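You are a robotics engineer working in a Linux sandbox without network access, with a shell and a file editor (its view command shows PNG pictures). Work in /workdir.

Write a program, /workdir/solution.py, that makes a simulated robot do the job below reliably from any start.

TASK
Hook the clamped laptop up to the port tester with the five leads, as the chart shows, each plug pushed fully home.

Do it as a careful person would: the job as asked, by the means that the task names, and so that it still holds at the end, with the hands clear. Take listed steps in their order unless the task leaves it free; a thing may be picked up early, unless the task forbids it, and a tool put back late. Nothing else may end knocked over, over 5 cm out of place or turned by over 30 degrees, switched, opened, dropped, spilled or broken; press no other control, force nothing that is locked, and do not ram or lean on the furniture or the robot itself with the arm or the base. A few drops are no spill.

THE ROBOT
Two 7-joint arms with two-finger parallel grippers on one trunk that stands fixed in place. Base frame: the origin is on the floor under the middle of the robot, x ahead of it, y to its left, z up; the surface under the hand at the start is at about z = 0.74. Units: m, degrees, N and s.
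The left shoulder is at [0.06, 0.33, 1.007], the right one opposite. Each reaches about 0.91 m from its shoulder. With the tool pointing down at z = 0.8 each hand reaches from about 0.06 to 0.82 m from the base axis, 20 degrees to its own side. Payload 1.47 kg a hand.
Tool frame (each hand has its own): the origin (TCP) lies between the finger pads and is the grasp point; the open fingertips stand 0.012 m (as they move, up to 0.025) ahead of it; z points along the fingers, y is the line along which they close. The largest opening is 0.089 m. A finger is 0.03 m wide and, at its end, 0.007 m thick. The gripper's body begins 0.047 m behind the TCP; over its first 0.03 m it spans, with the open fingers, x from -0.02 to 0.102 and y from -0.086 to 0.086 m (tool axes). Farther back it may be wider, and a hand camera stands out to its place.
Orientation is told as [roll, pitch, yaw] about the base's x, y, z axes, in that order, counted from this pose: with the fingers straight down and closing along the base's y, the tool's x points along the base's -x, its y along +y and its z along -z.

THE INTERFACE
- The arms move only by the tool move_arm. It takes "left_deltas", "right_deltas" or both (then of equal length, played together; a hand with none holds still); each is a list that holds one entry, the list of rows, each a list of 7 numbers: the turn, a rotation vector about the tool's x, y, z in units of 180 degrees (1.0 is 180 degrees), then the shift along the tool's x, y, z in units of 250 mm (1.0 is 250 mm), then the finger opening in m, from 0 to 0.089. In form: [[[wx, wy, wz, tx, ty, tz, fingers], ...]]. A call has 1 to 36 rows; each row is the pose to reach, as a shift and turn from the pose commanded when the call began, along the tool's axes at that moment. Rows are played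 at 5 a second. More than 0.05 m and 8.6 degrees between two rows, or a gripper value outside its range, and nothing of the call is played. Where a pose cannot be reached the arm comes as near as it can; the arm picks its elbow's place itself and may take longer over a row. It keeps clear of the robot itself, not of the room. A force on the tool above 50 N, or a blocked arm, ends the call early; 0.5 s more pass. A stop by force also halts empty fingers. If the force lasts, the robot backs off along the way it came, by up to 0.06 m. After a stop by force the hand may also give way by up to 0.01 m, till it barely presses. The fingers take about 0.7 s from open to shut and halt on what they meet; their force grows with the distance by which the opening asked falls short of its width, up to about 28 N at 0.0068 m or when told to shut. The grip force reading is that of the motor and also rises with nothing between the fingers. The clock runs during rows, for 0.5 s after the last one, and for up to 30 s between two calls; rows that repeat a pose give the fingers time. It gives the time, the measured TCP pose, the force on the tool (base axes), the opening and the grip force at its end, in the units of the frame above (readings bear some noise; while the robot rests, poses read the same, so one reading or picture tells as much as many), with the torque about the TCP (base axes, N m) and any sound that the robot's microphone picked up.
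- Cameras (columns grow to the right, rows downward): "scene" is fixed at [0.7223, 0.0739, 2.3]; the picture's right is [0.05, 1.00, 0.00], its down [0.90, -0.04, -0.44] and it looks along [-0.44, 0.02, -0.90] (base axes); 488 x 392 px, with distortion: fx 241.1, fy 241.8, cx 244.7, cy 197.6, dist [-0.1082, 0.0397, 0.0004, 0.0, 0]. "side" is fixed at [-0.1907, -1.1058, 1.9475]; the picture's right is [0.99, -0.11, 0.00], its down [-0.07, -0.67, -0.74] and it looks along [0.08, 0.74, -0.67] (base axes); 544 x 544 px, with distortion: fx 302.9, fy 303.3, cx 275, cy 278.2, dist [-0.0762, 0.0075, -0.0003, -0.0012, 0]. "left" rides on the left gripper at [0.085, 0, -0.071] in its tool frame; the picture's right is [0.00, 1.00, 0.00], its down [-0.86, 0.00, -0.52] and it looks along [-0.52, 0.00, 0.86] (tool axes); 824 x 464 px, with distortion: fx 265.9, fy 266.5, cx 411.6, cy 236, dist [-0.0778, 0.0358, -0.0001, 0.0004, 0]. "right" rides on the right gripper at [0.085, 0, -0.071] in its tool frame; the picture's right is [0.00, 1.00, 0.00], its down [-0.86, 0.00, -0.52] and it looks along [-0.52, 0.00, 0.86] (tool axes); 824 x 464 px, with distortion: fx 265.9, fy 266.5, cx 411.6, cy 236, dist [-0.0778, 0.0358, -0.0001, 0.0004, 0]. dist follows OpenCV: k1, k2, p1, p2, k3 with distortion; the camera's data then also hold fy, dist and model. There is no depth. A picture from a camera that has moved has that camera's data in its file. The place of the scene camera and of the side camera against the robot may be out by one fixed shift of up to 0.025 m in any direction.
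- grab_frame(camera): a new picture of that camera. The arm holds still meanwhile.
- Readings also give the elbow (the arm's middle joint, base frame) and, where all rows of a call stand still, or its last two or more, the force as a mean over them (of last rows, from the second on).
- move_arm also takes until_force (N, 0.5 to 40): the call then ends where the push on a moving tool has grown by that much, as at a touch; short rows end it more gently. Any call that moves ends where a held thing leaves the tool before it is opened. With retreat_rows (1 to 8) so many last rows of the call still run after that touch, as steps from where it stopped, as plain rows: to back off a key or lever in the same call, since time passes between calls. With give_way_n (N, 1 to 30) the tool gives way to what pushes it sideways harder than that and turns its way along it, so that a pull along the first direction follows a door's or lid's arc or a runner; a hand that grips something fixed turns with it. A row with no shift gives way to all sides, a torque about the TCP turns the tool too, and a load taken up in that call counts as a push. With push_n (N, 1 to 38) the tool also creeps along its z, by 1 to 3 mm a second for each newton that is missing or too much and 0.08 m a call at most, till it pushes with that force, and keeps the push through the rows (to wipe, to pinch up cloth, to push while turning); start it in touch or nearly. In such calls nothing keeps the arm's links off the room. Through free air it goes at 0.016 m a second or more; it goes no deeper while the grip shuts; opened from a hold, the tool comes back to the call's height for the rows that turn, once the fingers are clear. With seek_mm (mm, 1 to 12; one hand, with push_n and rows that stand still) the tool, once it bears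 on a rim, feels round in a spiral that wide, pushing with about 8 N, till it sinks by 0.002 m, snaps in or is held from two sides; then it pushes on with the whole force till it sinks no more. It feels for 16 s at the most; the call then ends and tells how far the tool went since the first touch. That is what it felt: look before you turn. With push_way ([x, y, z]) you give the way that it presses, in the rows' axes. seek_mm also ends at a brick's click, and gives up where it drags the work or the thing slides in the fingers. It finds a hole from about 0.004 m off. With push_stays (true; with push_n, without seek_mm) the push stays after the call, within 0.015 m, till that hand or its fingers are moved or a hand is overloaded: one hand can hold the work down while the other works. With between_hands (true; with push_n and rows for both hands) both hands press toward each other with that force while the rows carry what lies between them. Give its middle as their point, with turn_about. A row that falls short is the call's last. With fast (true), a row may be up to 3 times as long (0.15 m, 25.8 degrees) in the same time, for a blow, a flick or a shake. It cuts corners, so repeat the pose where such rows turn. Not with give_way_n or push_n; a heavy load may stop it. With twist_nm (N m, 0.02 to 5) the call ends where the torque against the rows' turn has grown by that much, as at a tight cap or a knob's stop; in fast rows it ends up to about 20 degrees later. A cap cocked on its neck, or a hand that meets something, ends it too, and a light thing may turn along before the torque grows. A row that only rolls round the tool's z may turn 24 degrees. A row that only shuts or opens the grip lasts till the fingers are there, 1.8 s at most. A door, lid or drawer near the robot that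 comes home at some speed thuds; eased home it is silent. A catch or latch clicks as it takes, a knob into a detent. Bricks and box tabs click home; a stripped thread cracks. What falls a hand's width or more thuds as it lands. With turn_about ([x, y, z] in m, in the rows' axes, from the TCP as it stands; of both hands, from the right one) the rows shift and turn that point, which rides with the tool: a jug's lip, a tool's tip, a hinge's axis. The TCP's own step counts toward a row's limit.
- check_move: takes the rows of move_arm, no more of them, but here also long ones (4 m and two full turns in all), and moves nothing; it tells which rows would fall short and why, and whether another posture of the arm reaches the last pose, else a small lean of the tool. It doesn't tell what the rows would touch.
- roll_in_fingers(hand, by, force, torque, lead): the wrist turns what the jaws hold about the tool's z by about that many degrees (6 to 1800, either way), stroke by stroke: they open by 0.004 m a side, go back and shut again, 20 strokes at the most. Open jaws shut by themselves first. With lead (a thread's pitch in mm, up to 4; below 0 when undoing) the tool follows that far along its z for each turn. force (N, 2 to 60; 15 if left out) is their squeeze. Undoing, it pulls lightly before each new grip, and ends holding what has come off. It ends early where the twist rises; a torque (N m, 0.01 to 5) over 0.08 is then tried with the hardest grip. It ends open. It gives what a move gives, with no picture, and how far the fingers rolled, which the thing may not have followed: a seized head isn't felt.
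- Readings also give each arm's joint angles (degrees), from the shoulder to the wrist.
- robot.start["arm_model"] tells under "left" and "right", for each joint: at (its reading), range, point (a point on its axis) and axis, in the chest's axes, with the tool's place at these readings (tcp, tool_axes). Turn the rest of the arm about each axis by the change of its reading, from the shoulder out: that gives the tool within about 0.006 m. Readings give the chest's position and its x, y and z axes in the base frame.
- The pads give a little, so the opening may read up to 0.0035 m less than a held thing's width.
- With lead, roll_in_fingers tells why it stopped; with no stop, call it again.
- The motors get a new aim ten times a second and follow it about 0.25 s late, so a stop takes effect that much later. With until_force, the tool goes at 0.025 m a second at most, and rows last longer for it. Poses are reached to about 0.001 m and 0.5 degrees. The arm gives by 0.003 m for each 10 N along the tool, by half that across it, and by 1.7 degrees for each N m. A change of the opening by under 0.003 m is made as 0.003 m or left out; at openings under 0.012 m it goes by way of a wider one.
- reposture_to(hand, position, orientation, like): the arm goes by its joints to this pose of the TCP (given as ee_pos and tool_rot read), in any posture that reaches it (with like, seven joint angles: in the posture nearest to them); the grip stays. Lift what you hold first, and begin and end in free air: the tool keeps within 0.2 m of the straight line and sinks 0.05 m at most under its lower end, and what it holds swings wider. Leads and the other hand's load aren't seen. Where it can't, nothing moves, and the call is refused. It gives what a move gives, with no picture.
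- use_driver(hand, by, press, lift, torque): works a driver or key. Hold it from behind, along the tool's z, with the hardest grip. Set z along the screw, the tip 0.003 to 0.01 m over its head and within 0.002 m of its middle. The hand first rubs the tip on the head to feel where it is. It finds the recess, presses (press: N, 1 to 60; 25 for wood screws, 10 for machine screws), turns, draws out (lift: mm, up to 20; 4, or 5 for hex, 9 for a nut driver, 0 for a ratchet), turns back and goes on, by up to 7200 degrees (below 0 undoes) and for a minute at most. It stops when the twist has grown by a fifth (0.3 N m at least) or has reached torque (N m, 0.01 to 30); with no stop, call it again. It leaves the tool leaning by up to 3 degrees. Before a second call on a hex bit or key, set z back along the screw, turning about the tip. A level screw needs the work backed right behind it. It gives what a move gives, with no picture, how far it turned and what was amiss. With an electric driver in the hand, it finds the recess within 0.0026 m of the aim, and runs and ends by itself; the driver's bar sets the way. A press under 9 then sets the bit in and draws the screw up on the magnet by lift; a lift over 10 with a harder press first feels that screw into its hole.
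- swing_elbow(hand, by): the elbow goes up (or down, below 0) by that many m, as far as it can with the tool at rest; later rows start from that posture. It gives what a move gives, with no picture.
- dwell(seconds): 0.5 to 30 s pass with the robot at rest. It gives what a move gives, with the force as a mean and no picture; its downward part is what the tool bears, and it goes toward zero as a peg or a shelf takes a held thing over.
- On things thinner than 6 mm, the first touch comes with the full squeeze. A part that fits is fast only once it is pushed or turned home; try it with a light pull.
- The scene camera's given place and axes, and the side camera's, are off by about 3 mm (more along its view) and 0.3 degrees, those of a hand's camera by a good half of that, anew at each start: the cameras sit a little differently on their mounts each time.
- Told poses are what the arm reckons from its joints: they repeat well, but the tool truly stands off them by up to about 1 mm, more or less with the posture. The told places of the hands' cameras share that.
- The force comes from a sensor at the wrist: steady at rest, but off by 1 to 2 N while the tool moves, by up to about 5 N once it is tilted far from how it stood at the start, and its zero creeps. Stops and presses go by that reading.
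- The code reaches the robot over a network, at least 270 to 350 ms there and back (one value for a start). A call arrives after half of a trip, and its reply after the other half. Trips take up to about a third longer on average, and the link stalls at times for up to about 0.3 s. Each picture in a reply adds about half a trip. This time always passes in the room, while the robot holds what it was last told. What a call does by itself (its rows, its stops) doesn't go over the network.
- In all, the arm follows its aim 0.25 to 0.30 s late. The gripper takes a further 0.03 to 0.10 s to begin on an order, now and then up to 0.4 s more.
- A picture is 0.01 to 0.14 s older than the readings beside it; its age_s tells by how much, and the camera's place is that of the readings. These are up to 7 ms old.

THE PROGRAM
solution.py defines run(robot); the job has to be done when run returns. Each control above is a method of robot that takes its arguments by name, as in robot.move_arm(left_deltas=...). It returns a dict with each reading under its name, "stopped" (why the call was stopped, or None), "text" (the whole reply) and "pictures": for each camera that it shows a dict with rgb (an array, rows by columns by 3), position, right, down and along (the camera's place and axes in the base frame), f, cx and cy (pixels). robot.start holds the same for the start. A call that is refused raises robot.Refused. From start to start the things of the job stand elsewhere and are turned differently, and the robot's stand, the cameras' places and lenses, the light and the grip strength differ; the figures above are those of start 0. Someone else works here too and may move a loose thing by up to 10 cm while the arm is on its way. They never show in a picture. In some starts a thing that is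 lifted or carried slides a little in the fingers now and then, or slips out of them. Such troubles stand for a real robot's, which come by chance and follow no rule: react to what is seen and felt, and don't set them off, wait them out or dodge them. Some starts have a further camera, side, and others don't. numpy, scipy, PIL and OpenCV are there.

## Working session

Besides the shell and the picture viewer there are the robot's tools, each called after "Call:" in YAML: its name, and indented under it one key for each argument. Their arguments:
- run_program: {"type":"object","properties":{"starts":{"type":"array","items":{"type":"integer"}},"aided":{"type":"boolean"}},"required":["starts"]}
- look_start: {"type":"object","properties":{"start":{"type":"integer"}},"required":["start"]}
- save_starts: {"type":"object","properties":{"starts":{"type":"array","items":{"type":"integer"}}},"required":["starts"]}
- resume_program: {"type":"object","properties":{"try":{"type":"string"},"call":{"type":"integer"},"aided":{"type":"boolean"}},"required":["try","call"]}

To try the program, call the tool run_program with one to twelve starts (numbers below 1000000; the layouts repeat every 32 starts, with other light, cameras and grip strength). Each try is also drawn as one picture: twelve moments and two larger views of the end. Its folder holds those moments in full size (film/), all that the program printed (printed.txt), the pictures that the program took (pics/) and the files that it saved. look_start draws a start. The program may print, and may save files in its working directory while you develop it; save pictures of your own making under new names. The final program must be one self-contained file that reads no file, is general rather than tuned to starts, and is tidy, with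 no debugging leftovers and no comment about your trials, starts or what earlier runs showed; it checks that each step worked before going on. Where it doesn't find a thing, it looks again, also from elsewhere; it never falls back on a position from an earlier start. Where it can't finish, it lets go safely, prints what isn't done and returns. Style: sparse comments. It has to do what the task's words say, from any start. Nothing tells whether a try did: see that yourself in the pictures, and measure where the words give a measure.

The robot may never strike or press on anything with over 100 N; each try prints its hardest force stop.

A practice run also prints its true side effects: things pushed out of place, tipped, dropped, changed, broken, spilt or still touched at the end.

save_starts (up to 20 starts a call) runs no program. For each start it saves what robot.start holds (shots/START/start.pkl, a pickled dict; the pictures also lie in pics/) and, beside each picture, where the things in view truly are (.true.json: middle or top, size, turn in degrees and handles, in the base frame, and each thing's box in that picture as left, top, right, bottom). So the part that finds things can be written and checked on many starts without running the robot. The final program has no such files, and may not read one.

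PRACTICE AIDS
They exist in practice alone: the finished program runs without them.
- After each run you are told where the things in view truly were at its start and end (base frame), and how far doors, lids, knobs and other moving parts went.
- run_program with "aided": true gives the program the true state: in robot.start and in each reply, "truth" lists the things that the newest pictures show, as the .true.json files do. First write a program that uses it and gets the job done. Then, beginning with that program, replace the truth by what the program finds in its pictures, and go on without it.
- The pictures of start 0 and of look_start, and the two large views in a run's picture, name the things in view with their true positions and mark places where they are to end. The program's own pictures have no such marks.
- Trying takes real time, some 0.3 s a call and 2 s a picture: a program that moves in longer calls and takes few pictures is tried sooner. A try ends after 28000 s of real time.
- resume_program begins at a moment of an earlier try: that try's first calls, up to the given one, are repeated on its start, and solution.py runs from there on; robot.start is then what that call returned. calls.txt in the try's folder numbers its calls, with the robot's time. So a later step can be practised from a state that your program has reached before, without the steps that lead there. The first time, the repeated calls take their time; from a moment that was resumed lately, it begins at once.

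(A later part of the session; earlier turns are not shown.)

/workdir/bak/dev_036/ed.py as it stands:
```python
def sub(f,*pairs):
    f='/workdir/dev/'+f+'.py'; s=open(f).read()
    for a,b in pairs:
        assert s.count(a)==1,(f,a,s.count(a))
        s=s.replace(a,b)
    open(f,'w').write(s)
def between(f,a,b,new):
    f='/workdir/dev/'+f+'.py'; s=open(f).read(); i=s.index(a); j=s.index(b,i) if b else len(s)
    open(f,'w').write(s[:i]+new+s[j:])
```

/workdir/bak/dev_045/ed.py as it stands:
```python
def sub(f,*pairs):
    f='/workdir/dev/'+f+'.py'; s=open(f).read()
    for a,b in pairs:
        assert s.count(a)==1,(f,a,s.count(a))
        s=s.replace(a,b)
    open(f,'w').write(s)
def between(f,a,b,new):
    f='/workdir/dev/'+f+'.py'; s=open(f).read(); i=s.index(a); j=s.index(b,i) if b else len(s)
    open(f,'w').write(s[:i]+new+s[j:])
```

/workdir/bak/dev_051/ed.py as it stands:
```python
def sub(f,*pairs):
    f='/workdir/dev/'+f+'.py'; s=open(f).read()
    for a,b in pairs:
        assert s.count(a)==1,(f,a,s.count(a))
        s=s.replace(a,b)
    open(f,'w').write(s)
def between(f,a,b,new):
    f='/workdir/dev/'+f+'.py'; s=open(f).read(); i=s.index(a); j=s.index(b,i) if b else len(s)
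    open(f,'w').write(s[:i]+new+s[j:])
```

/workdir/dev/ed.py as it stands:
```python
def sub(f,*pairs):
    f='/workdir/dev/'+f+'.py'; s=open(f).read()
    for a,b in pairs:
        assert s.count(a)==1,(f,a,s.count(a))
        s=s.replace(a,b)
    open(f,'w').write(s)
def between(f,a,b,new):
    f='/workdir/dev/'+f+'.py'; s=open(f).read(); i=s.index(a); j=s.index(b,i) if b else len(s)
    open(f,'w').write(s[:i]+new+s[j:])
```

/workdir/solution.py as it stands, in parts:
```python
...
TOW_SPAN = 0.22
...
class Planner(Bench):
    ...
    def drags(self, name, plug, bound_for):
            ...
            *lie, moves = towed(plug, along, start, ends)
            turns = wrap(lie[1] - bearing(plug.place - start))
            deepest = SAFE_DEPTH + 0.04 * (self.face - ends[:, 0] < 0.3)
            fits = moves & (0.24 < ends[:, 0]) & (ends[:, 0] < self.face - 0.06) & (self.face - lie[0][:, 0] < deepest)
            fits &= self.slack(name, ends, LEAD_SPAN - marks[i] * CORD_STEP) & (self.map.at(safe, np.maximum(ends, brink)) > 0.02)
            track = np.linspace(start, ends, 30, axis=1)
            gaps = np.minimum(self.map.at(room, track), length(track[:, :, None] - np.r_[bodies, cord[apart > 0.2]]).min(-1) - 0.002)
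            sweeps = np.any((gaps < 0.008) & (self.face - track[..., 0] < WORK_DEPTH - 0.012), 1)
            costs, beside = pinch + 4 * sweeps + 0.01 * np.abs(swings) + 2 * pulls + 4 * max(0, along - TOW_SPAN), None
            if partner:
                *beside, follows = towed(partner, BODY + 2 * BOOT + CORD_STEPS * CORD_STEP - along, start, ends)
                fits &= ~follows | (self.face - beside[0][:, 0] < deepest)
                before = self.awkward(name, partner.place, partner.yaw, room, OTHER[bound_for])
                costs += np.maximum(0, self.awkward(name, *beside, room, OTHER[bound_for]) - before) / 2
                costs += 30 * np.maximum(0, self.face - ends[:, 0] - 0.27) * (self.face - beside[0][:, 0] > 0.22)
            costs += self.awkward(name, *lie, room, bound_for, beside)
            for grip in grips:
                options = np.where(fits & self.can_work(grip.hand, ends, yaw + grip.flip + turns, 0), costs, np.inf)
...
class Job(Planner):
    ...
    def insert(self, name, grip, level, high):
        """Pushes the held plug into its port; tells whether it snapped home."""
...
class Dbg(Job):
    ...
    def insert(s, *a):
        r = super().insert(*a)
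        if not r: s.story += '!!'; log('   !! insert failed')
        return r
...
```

```bash
cd /workdir; cat dev/p1.py dev/p3.py dev/p4.py; cat dev/chk.py
```

```text
"""Hooks the laptop up to the port tester: maps the bench, frees one plug at a time and pushes it home."""
from collections import namedtuple

import cv2
import numpy as np
from scipy import ndimage, optimize
from scipy.spatial import distance
from scipy.spatial.transform import Rotation

TABLE = 0.74
PORT_HEIGHT = 0.042
PORT_PITCH = 0.033
UP = np.array([0.0, 0.0, 1.0])

# Front panels in mm: label, label width, label height, port width, port height (0: round).
PANELS = {
    'laptop': dict(half=103.5, low=-10.5, high=16.5, label_at=11.5, ink=-1, ports=[
        ('DC IN', 22, 5.7, 6.5, 0), ('LAN', 17, 5.7, 13, 9), ('VIDEO', 25, 5.7, 15.2, 5.7),
        ('USB', 16.8, 5.7, 13.2, 5.7), ('PHONES', 26, 4.2, 4.5, 0), ('MIC', 14.5, 5.7, 4.5, 0)]),
    'tester': dict(half=122, low=-14, high=27, label_at=15.8, ink=1, ports=[
        ('12 V', 17.3, 6, 6.5, 0), ('19 V', 17, 6, 6.5, 0), ('LAN', 17.2, 6, 13, 9), ('VIDEO', 25.3, 6, 15.2, 5.7),
        ('USB A', 25.3, 6, 13.2, 5.7), ('USB B', 25.5, 6, 13.2, 5.7), ('LINE IN', 26, 5.4, 4.5, 0)]),
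}


def heading(yaw):
    a = np.radians(yaw)
    return np.array([np.cos(a), np.sin(a), 0.0]), np.array([-np.sin(a), np.cos(a), 0.0])


class View:
    """A picture with its camera model."""

    def __init__(self, pic, shift=(0, 0, 0)):
        self.rgb = np.asarray(pic['rgb'], np.float32)
        u, _, vt = np.linalg.svd(np.array([pic['right'], pic['down'], pic['along']], float))
        self.axes = u @ vt
        self.origin = np.array(pic['position'], float) + np.asarray(shift) @ self.axes
        self.focal = np.array([pic['f'], pic.get('fy', pic['f'])])
        self.centre = np.array([pic['cx'], pic['cy']])
        self.dist = np.array(pic.get('dist', [0] * 5), float)

    def project(self, points):
        q = (np.asarray(points, float) - self.origin) @ self.axes.T
        x, y = (q[..., i] / np.maximum(q[..., 2], 1e-4) for i in (0, 1))
        k1, k2, p1, p2, k3 = self.dist
        r = np.minimum(x * x + y * y, 5.0)
        s = 1 + r * (k1 + r * (k2 + r * k3))
        xy = [x * s + 2 * p1 * x * y + p2 * (r + 2 * x * x), y * s + p1 * (r + 2 * y * y) + 2 * p2 * x * y]
        return np.stack(xy, -1) * self.focal + self.centre

    def sample(self, points, image=None):
        uv = np.clip(self.project(points), -9999, 9999).astype(np.float32)
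        image = self.rgb if image is None else image
        return cv2.remap(image, uv[..., 0], uv[..., 1], cv2.INTER_LINEAR, borderMode=cv2.BORDER_REPLICATE)


def panel_layers(name, res):
    """Drawings of a panel's labels, port rims and port holes, and their pixels' places (m)."""
    panel, k = PANELS[name], 10
    half = panel['half'] - 4
    size = (int((panel['high'] - panel['low']) * k), int(2 * half * k))
    layers = np.zeros((3,) + size, np.uint8)
    for i, (text, tw, th, pw, ph) in enumerate(panel['ports']):
        cx = int((half + (i - (len(panel['ports']) - 1) / 2) * PORT_PITCH * 1000) * k)
        cy = int(panel['high'] * k)
        word = np.zeros((200, 900), np.uint8)
        cv2.putText(word, text, (20, 140), cv2.FONT_HERSHEY_SIMPLEX, 4, 255, 16)
        x, y, w, h = cv2.boundingRect(word)
        word = cv2.resize(word[y:y + h, x:x + w], (int(tw * k), int(th * k)), interpolation=cv2.INTER_AREA)
        y, x = cy - int((panel['label_at'] + th / 2) * k), cx - word.shape[1] // 2
        layers[0, y:y + word.shape[0], x:x + word.shape[1]] = word
        for layer, grow in ((1, 0.7), (2, 0)):
            a, b = int((pw / 2 + grow) * k), int((ph / 2 + grow) * k)
            if ph:
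                layers[layer, cy - b:cy + b, cx - a:cx + a] = 255
            else:
                cv2.circle(layers[layer], (cx, cy), a, 255, -1)
    layers[1] -= layers[2]
    h, w = (round(s / k / 1000 / res) for s in size)
    across = (half - (np.arange(w) + 0.5) * size[1] / k / w) / 1000
    up = (panel['high'] - (np.arange(h) + 0.5) * size[0] / k / h) / 1000
    return [cv2.resize(l.astype(np.float32) / 255, (w, h), interpolation=cv2.INTER_AREA) for l in layers], across, up


def panel_grid(pose, across, up):
    return pose[:3] + across[None, :, None] * heading(pose[3])[1] + up[:, None, None] * UP


def band(image, fine, coarse):
    return cv2.GaussianBlur(image, (0, 0), fine) - cv2.GaussianBlur(image, (0, 0), coarse)


def search_panel(view, name):
    """Match score and rough pose [x, y, z, yaw] of the middle of a panel's row of ports."""
    res = 0.0015
    (words, rims, holes), across, up = panel_layers(name, res)
    drawing = PANELS[name]['ink'] * words + 0.2 * rims - (0.1 if PANELS[name]['ink'] > 0 else 1) * holes
    pattern = band(cv2.GaussianBlur(drawing, (0, 0), 0.8), 1, 5)
    grey = np.sqrt(view.rgb.mean(2))
    wide = np.arange(0.6, -0.6, across[1] - across[0])
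    best = (-1, None)
    for yaw in (0, -5, 5, -10, 10):
        for x in np.arange(0.5, 0.92, 0.003):
            pose = np.array([x, 0, TABLE + PORT_HEIGHT, yaw])
            strip = band(view.sample(panel_grid(pose, wide, up), grey), 1, 5)
            scores = cv2.matchTemplate(strip, pattern, cv2.TM_CCOEFF_NORMED)[0]
            i = int(scores.argmax())
            if scores[i] > best[0]:
                pose[:3] += (wide[i] - across[0]) * heading(yaw)[1]
                best = (float(scores[i]), pose)
    return best


def fit_panel(view, name, pose):
    """Refines a panel's pose from a near view; gives the explained share of the picture and the pose."""
    layers, across, up = panel_layers(name, 0.0005)
    grey = view.rgb.mean(2)
    slot = np.round(across / PORT_PITCH + (len(PANELS[name]['ports']) - 1) / 2)
    scale = np.array([0.001, 0.001, 0.001, 0.3])
    for fine in (6, 3, 1.5):
        basis = [band(cv2.GaussianBlur(l * (slot == i), (0, 0), 1), fine, 4 * fine)[::2, ::2].ravel()
                 for l in layers for i in range(len(PANELS[name]['ports']))]
        q = np.linalg.qr(np.array(basis).T)[0]

        def rest(step):
            seen = band(view.sample(panel_grid(pose + step * scale, across, up), grey), fine, 4 * fine)
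            seen = seen[::2, ::2].ravel().astype(float)
            seen /= np.linalg.norm(seen) + 1e-9
            return seen - q @ (q.T @ seen)

        for _ in range(6):
            slope = np.stack([(rest(e) - rest(-e)) / 0.6 for e in 0.3 * np.eye(4)], 1)
            step = -np.linalg.lstsq(slope, rest(np.zeros(4)), rcond=None)[0]
            pose = pose + np.clip(step, -3, 3) * scale
    return 1 - float(np.sum(rest(np.zeros(4)) ** 2)), pose


def finger_edges():
    """Points on the outline of the open fingers, and the way out of it at each (tool frame)."""
    points, ways = [], []
    for side in (1, -1):
        for a, b, way in (((-15, 44.5, -16), (-15, 44.5, 7), (-2, 0, 0)), ((-10, 44.5, 11.8), (10, 44.5, 11.8), (0, 0, 2)),
                          ((15, 51.7, -4), (15, 51.7, 8), (0, 1, 0)), ((15, 47, 11.2), (15, 50.5, 11.2), (0, 0, 1))):
            points += list(np.linspace(a, b, 16) * [1, side, 1])
            ways += [np.multiply(way, [1, side, 1])] * 16
    return np.array(points) / 1000, np.array(ways) / 1000


def mounting_shift(pic):
    """How far a hand camera truly sits from its told place (camera axes), by the open fingers in its picture."""
    view = View(pic)
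    tilt = np.array([[0, 1, 0], [-0.856, 0, -0.517], [-0.517, 0, 0.856]])
    points, ways = finger_edges()
    points, ways = view.origin + (points - CAMERA) @ tilt.T @ view.axes, ways @ tilt.T @ view.axes
    grey = np.clip(view.rgb.mean(2), 0, np.median(view.rgb))

    def contrast(shifts, reach):
        places = points - (shifts @ view.axes)[:, None]
        return (view.sample(places + reach * ways, grey) - view.sample(places - reach * ways, grey)).mean(1)

    shift = np.zeros(3)
    cube = np.mgrid[-5:6, -5:6, -5:6].reshape(3, -1).T
    for step, reach in ((0.0012, 0.9), (0.0003, 0.5), (0.0001, 0.4)):
        tries = shift + step * cube
        scores = contrast(tries, reach)
        shift = tries[scores.argmax()]
    return float(scores.max() / np.median(view.rgb)), shift


# The chart: each lead's two ports, with its plug's measures (m) and its tint against the bench.
Lead = namedtuple('Lead', 'ports width height tip tint')
LEADS = {
    'power': Lead(('DC IN', '19 V'), 0.012, 0.012, 0.010, (1.55, 1.33, 0.52)),
    'network': Lead(('LAN', 'LAN'), 0.016, 0.014, 0.013, (0.53, 0.82, 1.35)),
    'video': Lead(('VIDEO', 'VIDEO'), 0.021, 0.012, 0.009, (0.55, 0.55, 0.55)),
    'data': Lead(('USB', 'USB B'), 0.017, 0.011, 0.009, (1.38, 1.38, 1.38)),
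    'sound': Lead(('PHONES', 'LINE IN'), 0.011, 0.011, 0.014, (0.65, 1.13, 0.69)),
}
BODY = 0.028
BOOT = 0.010
CORD_STEP = 0.004
CORD_STEPS = 114

# A plug's place is the middle of its body; its cord is traced from the boot on.
Plug = namedtuple('Plug', 'place yaw cord shows')


def stances(name):
    """A lead's measures with its plug lying flat and, if that looks different, on its side."""
    lead = LEADS[name]
    return [lead] + [lead._replace(width=lead.height, height=lead.width)] * (lead.width > 1.5 * lead.height)


def way(yaw):
    return np.stack([np.cos(np.radians(yaw)), np.sin(np.radians(yaw))], -1)


def bearing(vector):
    return np.degrees(np.arctan2(vector[..., 1], vector[..., 0]))


def length(vector):
    return np.linalg.norm(vector, axis=-1)


def wrap(angle):
    return (angle + 180) % 360 - 180


def patch(place, yaw, along, across):
    """A grid of points about each place, told along and across its yaw."""
    steps = np.stack(np.meshgrid(along, across, indexing='ij'), -1).reshape(-1, 2)
    return place[..., None, :] + steps @ np.stack([way(yaw), way(yaw + 90)], -2)


def disc(diameter):
    return cv2.getStructuringElement(cv2.MORPH_ELLIPSE, (int(diameter) | 1,) * 2)


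class Map:
    """The bench from above: for each lead, how much of each cell has its colour."""

    def __init__(self, views, low, high, res, hidden):
        self.low, self.res, self.eyes = np.asarray(low, float), res, [v.origin for v in views]
        self.grid = np.stack(np.meshgrid(*(np.arange(a, b, res) for a, b in zip(low, high)), indexing='ij'), -1)
        points = np.dstack([self.grid, np.full(self.grid.shape[:2], TABLE + 0.003)])
        ratio, clutter, total = 0, 0, 1e-30
        for view in views:
            uv = view.project(points)
            fingers = uv[..., 1] > view.centre[1] + 0.13 * view.focal[1]
            seen = (uv > 1).all(2) & (uv < np.subtract(view.rgb.shape[1::-1], 2)).all(2) & ~fingers
            weight = seen * np.exp(-np.sum((self.grid - view.origin[:2]) ** 2, 2) / 0.008)
            part, strange = self.against_bench(view.sample(points) + 2, seen & ~hidden(self.grid))
            ratio, clutter, total = ratio + weight[..., None] * part, clutter + weight * strange, total + weight
        self.seen = total > 2e-30
        self.bulk = (clutter / total > 0.5) & ~hidden(self.grid)
        self.clutter = self.bulk | hidden(self.grid)
        self.logs = np.log(np.where((self.seen & ~self.clutter)[..., None], ratio / total[..., None], 1))
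        light = self.logs.mean(2)
        colour = self.logs - light[..., None]
        strength = np.linalg.norm(colour, axis=2) + 1e-6
        self.share = {}
        for name, lead in LEADS.items():
            tint = np.log(lead.tint)
            hue = tint - tint.mean()
            if hue.std() > 0.01:
                along = colour @ hue / np.linalg.norm(hue)
                share = along / np.linalg.norm(hue) * np.clip((along / strength - 0.7) / 0.15, 0, 1)
            else:
                share = (np.exp(light) - 1) / (lead.tint[0] - 1) * np.clip((0.22 - strength) / 0.1, 0, 1)
            self.share[name] = np.clip(share, 0, 1).astype(np.float32)

    def against_bench(self, top, usable):
        """Each cell's colour as a multiple of the bare bench's there, and where bulky things lie."""
        smooth = cv2.GaussianBlur(top, (0, 0), 0.001 / self.res)
        light = np.log(smooth).mean(2)
        colour = np.log(smooth) - light[..., None]
        strange = (((colour - np.median(colour[usable], 0)).std(2) > 0.11) | (light < np.median(light[usable]) - 0.75)) & usable
        core = cv2.morphologyEx(strange.astype(np.uint8), cv2.MORPH_OPEN, disc(0.034 / self.res))
        thick = cv2.morphologyEx(strange.astype(np.uint8), cv2.MORPH_OPEN, disc(0.009 / self.res))
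        strange = cv2.dilate(ndimage.binary_dilation(core, iterations=int(0.03 / self.res), mask=thick > 0).astype(np.uint8),
                             disc(0.006 / self.res)) > 0
        near = ndimage.distance_transform_edt(~usable | strange, return_distances=False, return_indices=True)
        rough = cv2.medianBlur(np.clip(top[tuple(near)], 1, 255).astype(np.uint8), int(0.06 / self.res) | 1)
        marked = (np.abs(smooth / rough - 1).max(2) > 0.15).astype(np.uint8)
        bare = (usable & ~strange & (cv2.dilate(marked, disc(0.005 / self.res)) == 0)).astype(np.float32)[..., None] + 1e-3
        sigma = 0.006 / self.res
        bench = (cv2.GaussianBlur(np.where(bare > 0.5, top, rough) * bare, (0, 0), sigma) /
                 cv2.GaussianBlur(bare, (0, 0), sigma)[..., None])
        # On a glaring bench, lighter things are clipped: stretch what is left of their lead.
        ratio = top / bench
        return np.where(ratio > 1, 1 + (ratio - 1) * np.clip(0.38 / np.maximum(257 / bench - 1, 0.1), 1, None), ratio), strange

    def at(self, image, places):
        cells = (np.asarray(places) - self.low) / self.res
        return ndimage.map_coordinates(image, np.moveaxis(cells, -1, 0), order=1)

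    def meets_bulk(self, path):
        return bool(np.any(self.bulk & self.tube(path, 0.003)))

    def tube(self, path, radius):
        cells = np.round((np.asarray(path) - self.low) / self.res).astype(np.int32)[:, ::-1]
        return cv2.polylines(np.zeros(self.seen.shape, np.uint8), [cells.copy()], False, 1, int(2 * radius / self.res)) > 0

    def trace(self, name, start, yaw, steps=CORD_STEPS // 2, shun=False):
        """Follows a cord from a plug's boot, across the cords that cover it, as far as the bench's front edge."""
        turns, share = np.array([-27, -18, -9, 0, 9, 18, 27]), np.where(shun, 0, self.share[name])
        paths, yaws, sums = np.array([[start]]), np.array([yaw + 180.0]), np.zeros((1, 1))
        for _ in range(steps):
            ahead = yaws[:, None] + turns
            points = paths[:, -1:] + CORD_STEP * way(ahead)
            totals = sums[:, -1:] + np.minimum(self.at(share, points), 0.8) - 0.25 - (turns / 45) ** 2
            order = np.argsort(-totals.ravel())
            states = (np.round(points / 0.0015) @ [1e6, 1e3] + np.round(ahead / 18) % 20).ravel()[order]
            i, j = np.unravel_index(order[np.sort(np.unique(states, return_index=True)[1])[:300]], totals.shape)
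            paths = np.concatenate([paths[i], points[i, j][:, None]], 1)
            yaws, sums = ahead[i, j], np.c_[sums[i], totals[i, j]]
        lost = (np.maximum.accumulate(sums[0]) - sums[0] > 2.5) | np.r_[False, paths[0, 1:, 0] < self.low[0]]
        return paths[0, :max(sums[0, :lost.argmax() if lost.any() else None].argmax(), 1) + 1]

    def outline(self, lead, place, yaw, eye):
        """Points just inside and just outside a plug's outline, as it is seen from the eye."""
        ahead, left = way(yaw), way(yaw + 90)
        rims = []
        for a, b, out in (((-0.4, 0.5), (0.4, 0.5), left), ((-0.4, -0.5), (0.4, -0.5), -left),
                          ((0.5, -0.4), (0.5, 0.4), ahead), ((-0.5, 0.45), (-0.5, 0.32), -ahead), ((-0.5, -0.45), (-0.5, -0.32), -ahead)):
            rim = place + np.linspace(a, b, 8 if a[0] == -0.5 else 16) * [BODY, lead.width] @ np.array([ahead, left])
            z = lead.height - 0.0005 if (place - eye[:2]) @ out > 0 else 0.0005
            rims.append((eye[:2] + (rim - eye[:2]) * (eye[2] - TABLE - 0.003) / (eye[2] - TABLE - z), out))
        for side in (left, -left):
            rims.append((place - np.linspace(0.018, 0.032, 8)[:, None] * ahead + np.linspace(0.0035, 0.002, 8)[:, None] * side, side))
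        return [np.concatenate([rim + reach * out for rim, out in rims]) for reach in (-0.0013, 0.0013)]

    def refine(self, name, lead, place, yaw):
        eye = min(self.eyes, key=lambda e: np.linalg.norm(e[:2] - place))
        share = cv2.GaussianBlur(self.share[name], (0, 0), 0.0007 / self.res)

        def misfit(step):
            inner, outer = self.outline(lead, place + step[:2] / 1000, yaw + 3 * step[2], eye)
            return np.mean(self.at(share, outer) - self.at(share, inner))

        best = optimize.minimize(misfit, np.zeros(3), method='Nelder-Mead',
                                 options=dict(initial_simplex=np.r_[-np.ones((1, 3)), 2 * np.eye(3) - 0.5], xatol=0.05))
        return place + best.x[:2] / 1000, wrap(yaw + 3 * best.x[2]), -best.fun

    def stray_cord(self, name, known):
        """The whole run of a lead's cord through its clearest stretch outside the known mask, or None."""
        cells = np.moveaxis(np.mgrid[-20:21, -20:21], 0, -1) * self.res
        scores, yaws = [], np.arange(0, 180, 10)
        for yaw in yaws:
            along, across = np.abs(cells @ way(yaw)), np.abs(cells @ way(yaw + 90))
            core, sides = (along < 0.018) & (across < 0.0015), (along < 0.018) & (np.abs(across - 0.007) < 0.0015)
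            scores.append(cv2.filter2D(self.share[name], -1, core / core.sum() - sides / sides.sum()) * ~known)
        k, i, j = np.unravel_index(np.argmax(scores), np.shape(scores))
        if scores[k][i, j] > 0.35:
            back, forth = (self.trace(name, self.grid[i, j], yaws[k] + turn, CORD_STEPS) for turn in (0, 180))
            return np.r_[back[::-1], forth[1:]]

    def plugs(self, name):
        """The plugs of a lead that lie on the bench, the surest first."""
        shrink = max(1, round(0.0015 / self.res))
        share = cv2.GaussianBlur(self.share[name], (0, 0), 0.4 * shrink)[::shrink, ::shrink]
        reach = int(0.042 / self.res / shrink)
        cells = np.moveaxis(np.mgrid[-reach:reach + 1, -reach:reach + 1], 0, -1) * self.res * shrink
        scores, lies = [], [(lead, yaw) for lead in stances(name) for yaw in range(-180, 180, 10)]
        for lead, yaw in lies:
            along, across = cells @ way(yaw) - 0.001, np.abs(cells @ way(yaw + 90))
            body = (np.abs(along) < BODY / 2) & (across < lead.width / 2)
            stub = (along < -BODY / 2) & (along > -0.036) & (across < 0.002)
            rim = (np.abs(along) < BODY / 2 + 0.008) & (across < lead.width / 2 + 0.009) & (across > lead.width / 2 + 0.003)
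            rim |= (along < -0.02) & (along > -0.03) & (across > 0.006) & (across < 0.012)
            nose = (along > BODY / 2 + 0.011) & (along < BODY / 2 + 0.02) & (across < 0.005)
            kernel = 0.75 * body / body.sum() + 0.25 * stub / stub.sum() - 0.8 * rim / rim.sum() - 0.3 * nose / nose.sum()
            scores.append(cv2.filter2D(share, -1, kernel, borderType=cv2.BORDER_CONSTANT) - 0.1 * (lead != LEADS[name]))
        best, lie = np.max(scores, 0), np.argmax(scores, 0)
        found = []
        while best.max() > 0.58 and len(found) < 3:
            i, j = np.unravel_index(best.argmax(), best.shape)
            lead, yaw = lies[lie[i, j]]
            place, yaw, contrast = self.refine(name, lead, self.grid[i * shrink, j * shrink], yaw)
            cord = self.trace(name, place - (BODY / 2 + BOOT) * way(yaw), yaw)
            offsets = self.grid[::shrink, ::shrink] - place
            best[(np.abs(offsets @ way(yaw)) < 0.03) & (np.abs(offsets @ way(yaw + 90)) < LEADS[name].width * 0.8)] = 0
            best[i, j] = 0
            runs_on = length(cord - cord[0]).max() > 0.03 or cord[-1, 0] < self.low[0] + 0.008
            if contrast > 0.22 and runs_on and np.mean(self.at(length(self.logs), cord[:8]) > 0.15) > 0.6:
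                body = patch(place, yaw, np.linspace(-0.012, 0.012, 9), lead.width * np.array([-0.3, 0, 0.3]))
                bare = self.at(self.share[name], body).reshape(9, 3).mean(1).min() > 0.6
                found.append(Plug(place, yaw, cord, bool(bare and contrast > 0.26)))
        return found

    def part(self, name, plugs):
        """A lead's plugs, with one cord traced anew if it has run onto the other."""
        if len(plugs) < 2 or np.sum(distance.cdist(plugs[0].cord[:48], plugs[1].cord[:48]).min(0) < 0.003) < 8:
            return plugs
        anew = [plug._replace(cord=self.trace(name, plug.cord[0], plug.yaw, shun=self.tube(other.cord[:52], 0.003)))
                for plug, other in (plugs, plugs[::-1])]
        return max([plugs[0], anew[1]], [anew[0], plugs[1]], key=lambda pair: sum(len(plug.cord) for plug in pair))

    def beneath(self, name, cord, other, other_cord):
        """The places where one cord passes under another."""
        runs = [np.linspace(c[:-1], c[1:], 4, endpoint=False, axis=1).reshape(-1, 2) for c in (cord, other_cord)]
        gaps = distance.cdist(*runs).min(1)
        labels, count = ndimage.label(gaps < 0.002)
        places = runs[0][[i for i, in ndimage.minimum_position(gaps, labels, range(1, count + 1))]]
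        seen = np.stack([self.at(self.logs[..., k], places) for k in range(3)], -1)
        return list(places[length(seen - np.log(LEADS[other].tint)) < length(seen - np.log(LEADS[name].tint))])


def fit_plug(view, lead, place, yaw):
    """Refines a plug's place and yaw by its edges in a near view; also gives how well they show."""
    tint = np.log(lead.tint)
    hue = tint - tint.mean() * (tint.std() > 0.01)
    tone = np.log(view.rgb + 5) @ (hue / (hue @ hue)).astype(np.float32)
    half, side, top = BODY / 2, lead.width / 2, lead.height - 0.0004
    # The shaded rear face goes with a dark body, and stands out from a white one.
    rear = top if min(lead.tint) > 1 else 0.001
    edges = [((half, -0.8 * side, top), (half, 0.8 * side, top), (1, 0, 0), 12)]
    for s in (1, -1):
        z = top if s * (view.origin[:2] - place) @ way(yaw + 90) < side else 0.001
        edges += [((-0.8 * half, s * side, z), (0.8 * half, s * side, z), (0, s, 0), 12),
                  ((-half, s * 0.9 * side, rear), (-half, s * 0.0045, rear), (-1, 0, 0), 6)]
    rim = np.concatenate([np.linspace(a, b, count) for a, b, _, count in edges])
    out = np.concatenate([[edge[2]] * edge[3] for edge in edges])
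    pose = np.r_[place, yaw]
    cube = np.mgrid[-10:11, -8:9, -6:7].reshape(3, -1).T
    for step, reach in ((0.001, 0.0012), (0.0002, 0.0008)):
        tries = pose + np.c_[step * cube[:, :2] @ [way(yaw), way(yaw + 90)], 2000 * step * cube[:, 2]]
        axes = np.stack([way(tries[:, 2]), way(tries[:, 2] + 90)], 1)
        inner, outer = (view.sample(np.dstack([tries[:, None, :2] + p[:, :2] @ axes, np.tile(TABLE + p[:, 2], (len(tries), 1))]), tone)
                        for p in (rim - reach * out, rim + reach * out))
        scores = np.tanh(2 * (inner - outer)).mean(1)
        pose = tries[scores.argmax()]
    return pose[:2], pose[2], scores.max()
# chk.py RUNPREFIX : chart and start/end scene crops of every try
import sys,glob,cv2,numpy as np
sys.path.insert(0,'/workdir/dev')
from t30 import *
rows=[]
rs=sorted(glob.glob(f'/workdir/runs/{sys.argv[1]}_*'),key=lambda r:int(r.split('start')[1]))
for r in rs:
    num=lambda f:int(f.split('/')[-1].split('_')[0])
    L,R=(sorted(glob.glob(f'{r}/pics/*_{h}.png'),key=num) for h in ('left','right'))
    first=[f for f in R if np.abs(load(f)['position'][2]-1.145)<0.004]
    _,p=search_panel(View(load(R[0])),'tester')
    g=np.stack(np.meshgrid(np.arange(p[0]+.03,p[0]-.37,-.0025),np.arange(p[1]+.58,p[1]-.55,-.0025),[.745],indexing='ij'),-1)[:,:,0]
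    def top(k):
        a,b=View(load(k[0])).sample(g),View(load(k[1])).sample(g); return np.where((g[...,1]>p[1]+.155)[...,None],a,b)
    firstL=[f for f in L if np.abs(load(f)['position'][2]-1.145)<0.004]
    sc=load(f'{r}/pics/000_scene.png')
    ims=[top((firstL[0],first[0])),top((firstL[-1],first[-1]))]
    row=np.hstack(ims)[...,::-1].astype(np.uint8).copy(); cv2.putText(row,r.split('start')[1],(3,20),0,.7,(0,0,255),2); rows.append(row)
h=(len(rows)+1)//2; rows+= [rows[0]*0]*(2*h-len(rows))
cv2.imwrite('/workdir/v/a.png',np.hstack([np.vstack(rows[:h]),np.vstack(rows[h:])]))
ch=[]
for r in rs:
    im=cv2.imread(sorted(glob.glob(r+'/film/*'))[-1]) if 0 else cv2.imread(r+'/film.png')[600:1000,0:640]
    ch.append(im[150:330,430:580])
```

```bash
cd /workdir; python - <<'E'
import sys; sys.path.insert(0,'dev')
from ed import *
sub('p5',("""            costs, beside = pinch + 4 * sweeps + 0.01 * np.abs(swings) + 2 * pulls + 4 * max(0, along - TOW_SPAN), None
""","""            by_bottles = (self.face - ends[:, 0] < 0.15) & (ends[:, 1] < self.middle - 0.3)
            costs, beside = pinch + 4 * sweeps + 6 * by_bottles + 0.01 * np.abs(swings) + 2 * pulls + 4 * max(0, along - TOW_SPAN), None
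"""))
E
cat dev/p?.py > solution.py; python -c "import solution; print('ok')"; python -m pyflakes solution.py 2>/dev/null; awk 'length>150' solution.py | wc -l; wc -l solution.py; grep -n "open(\|imwrite\|pickle\|print(" solution.py; mkdir -p bak/dev_062; cp dev/p?.py bak/dev_062/; cat dev/off.py | head -40
python -c "import random; r=random.SystemRandom(); s=[r.randrange(400,1000000) for _ in range(12)]; print(s,[x%32 for x in s])"
```

```text
ok
0
1164 solution.py
1155:            print('The ports were not found.')
1157:        print('A move was refused:', refusal)
1162:            print(f'Not done: the {name} lead is not home in the {DEVICE[hand]}, port {lead.ports[hand == "right"]}.')
1164:        print('Not right: a lead is caught in something loose and has drawn it out of place.')
# offline Job on the pictures of a try
import sys,glob,json,cv2
exec(''.join(open(f'/workdir/dev/p{i}.py').read() for i in range(1,7)))
np.set_printoptions(precision=3,suppress=True,linewidth=200)
def load(f):
    d=json.load(open(f[:-4]+'.json')); d['rgb']=cv2.imread(f)[...,::-1]; return d
num=lambda f:int(f.split('/')[-1].split('_')[0])
class Rb: start={}
class Off(Job):
    def __init__(s,run):
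        super().__init__(Rb()); F={h:sorted(glob.glob(f'/workdir/runs/{run}/pics/*_{h}.png'),key=num) for h in HANDS}
        for h,fs in F.items():
            p=search_panel(View(load(fs[0])),DEVICE[h])[1]; s.shift[h]=mounting_shift(load(fs[1]))[1]; v=View(load(fs[2]),s.shift[h])
            s.panel[h]=max((fit_panel(v,DEVICE[h],p+[d,k*PORT_PITCH,0,0]) for d in (0,-.009,.009) for k in (0,-1,1)),key=lambda f:f[0])[1]
        hi=lambda f:json.load(open(f[:-4]+'.json'))['position'][2]>1.1
        s.pairs=[dict(left=l,right=r) for l in F['left'][1:] for r in F['right'][1:] if 0<num(r)-num(l)<3 and hi(l) and hi(r)]
    def step_back(s,side=0): pass
    def view(s,h): return View(load(s.pairs[s.k][h]),s.shift[h])
    def look(s,k): s.k=k; s.survey()
    def mapped(s,k):
        s.k=k; c=np.array([s.face,s.middle]); s.map=Map([s.view(h) for h in HANDS],c+[-0.35,-0.52],c+[0.02,0.44],0.001,s.hidden)
[752351, 419212, 453123, 94659, 833129, 505206, 946911, 404602, 253164, 815966, 360611, 472222] [31, 12, 3, 3, 9, 22, 31, 26, 12, 30, 3, 30]
```

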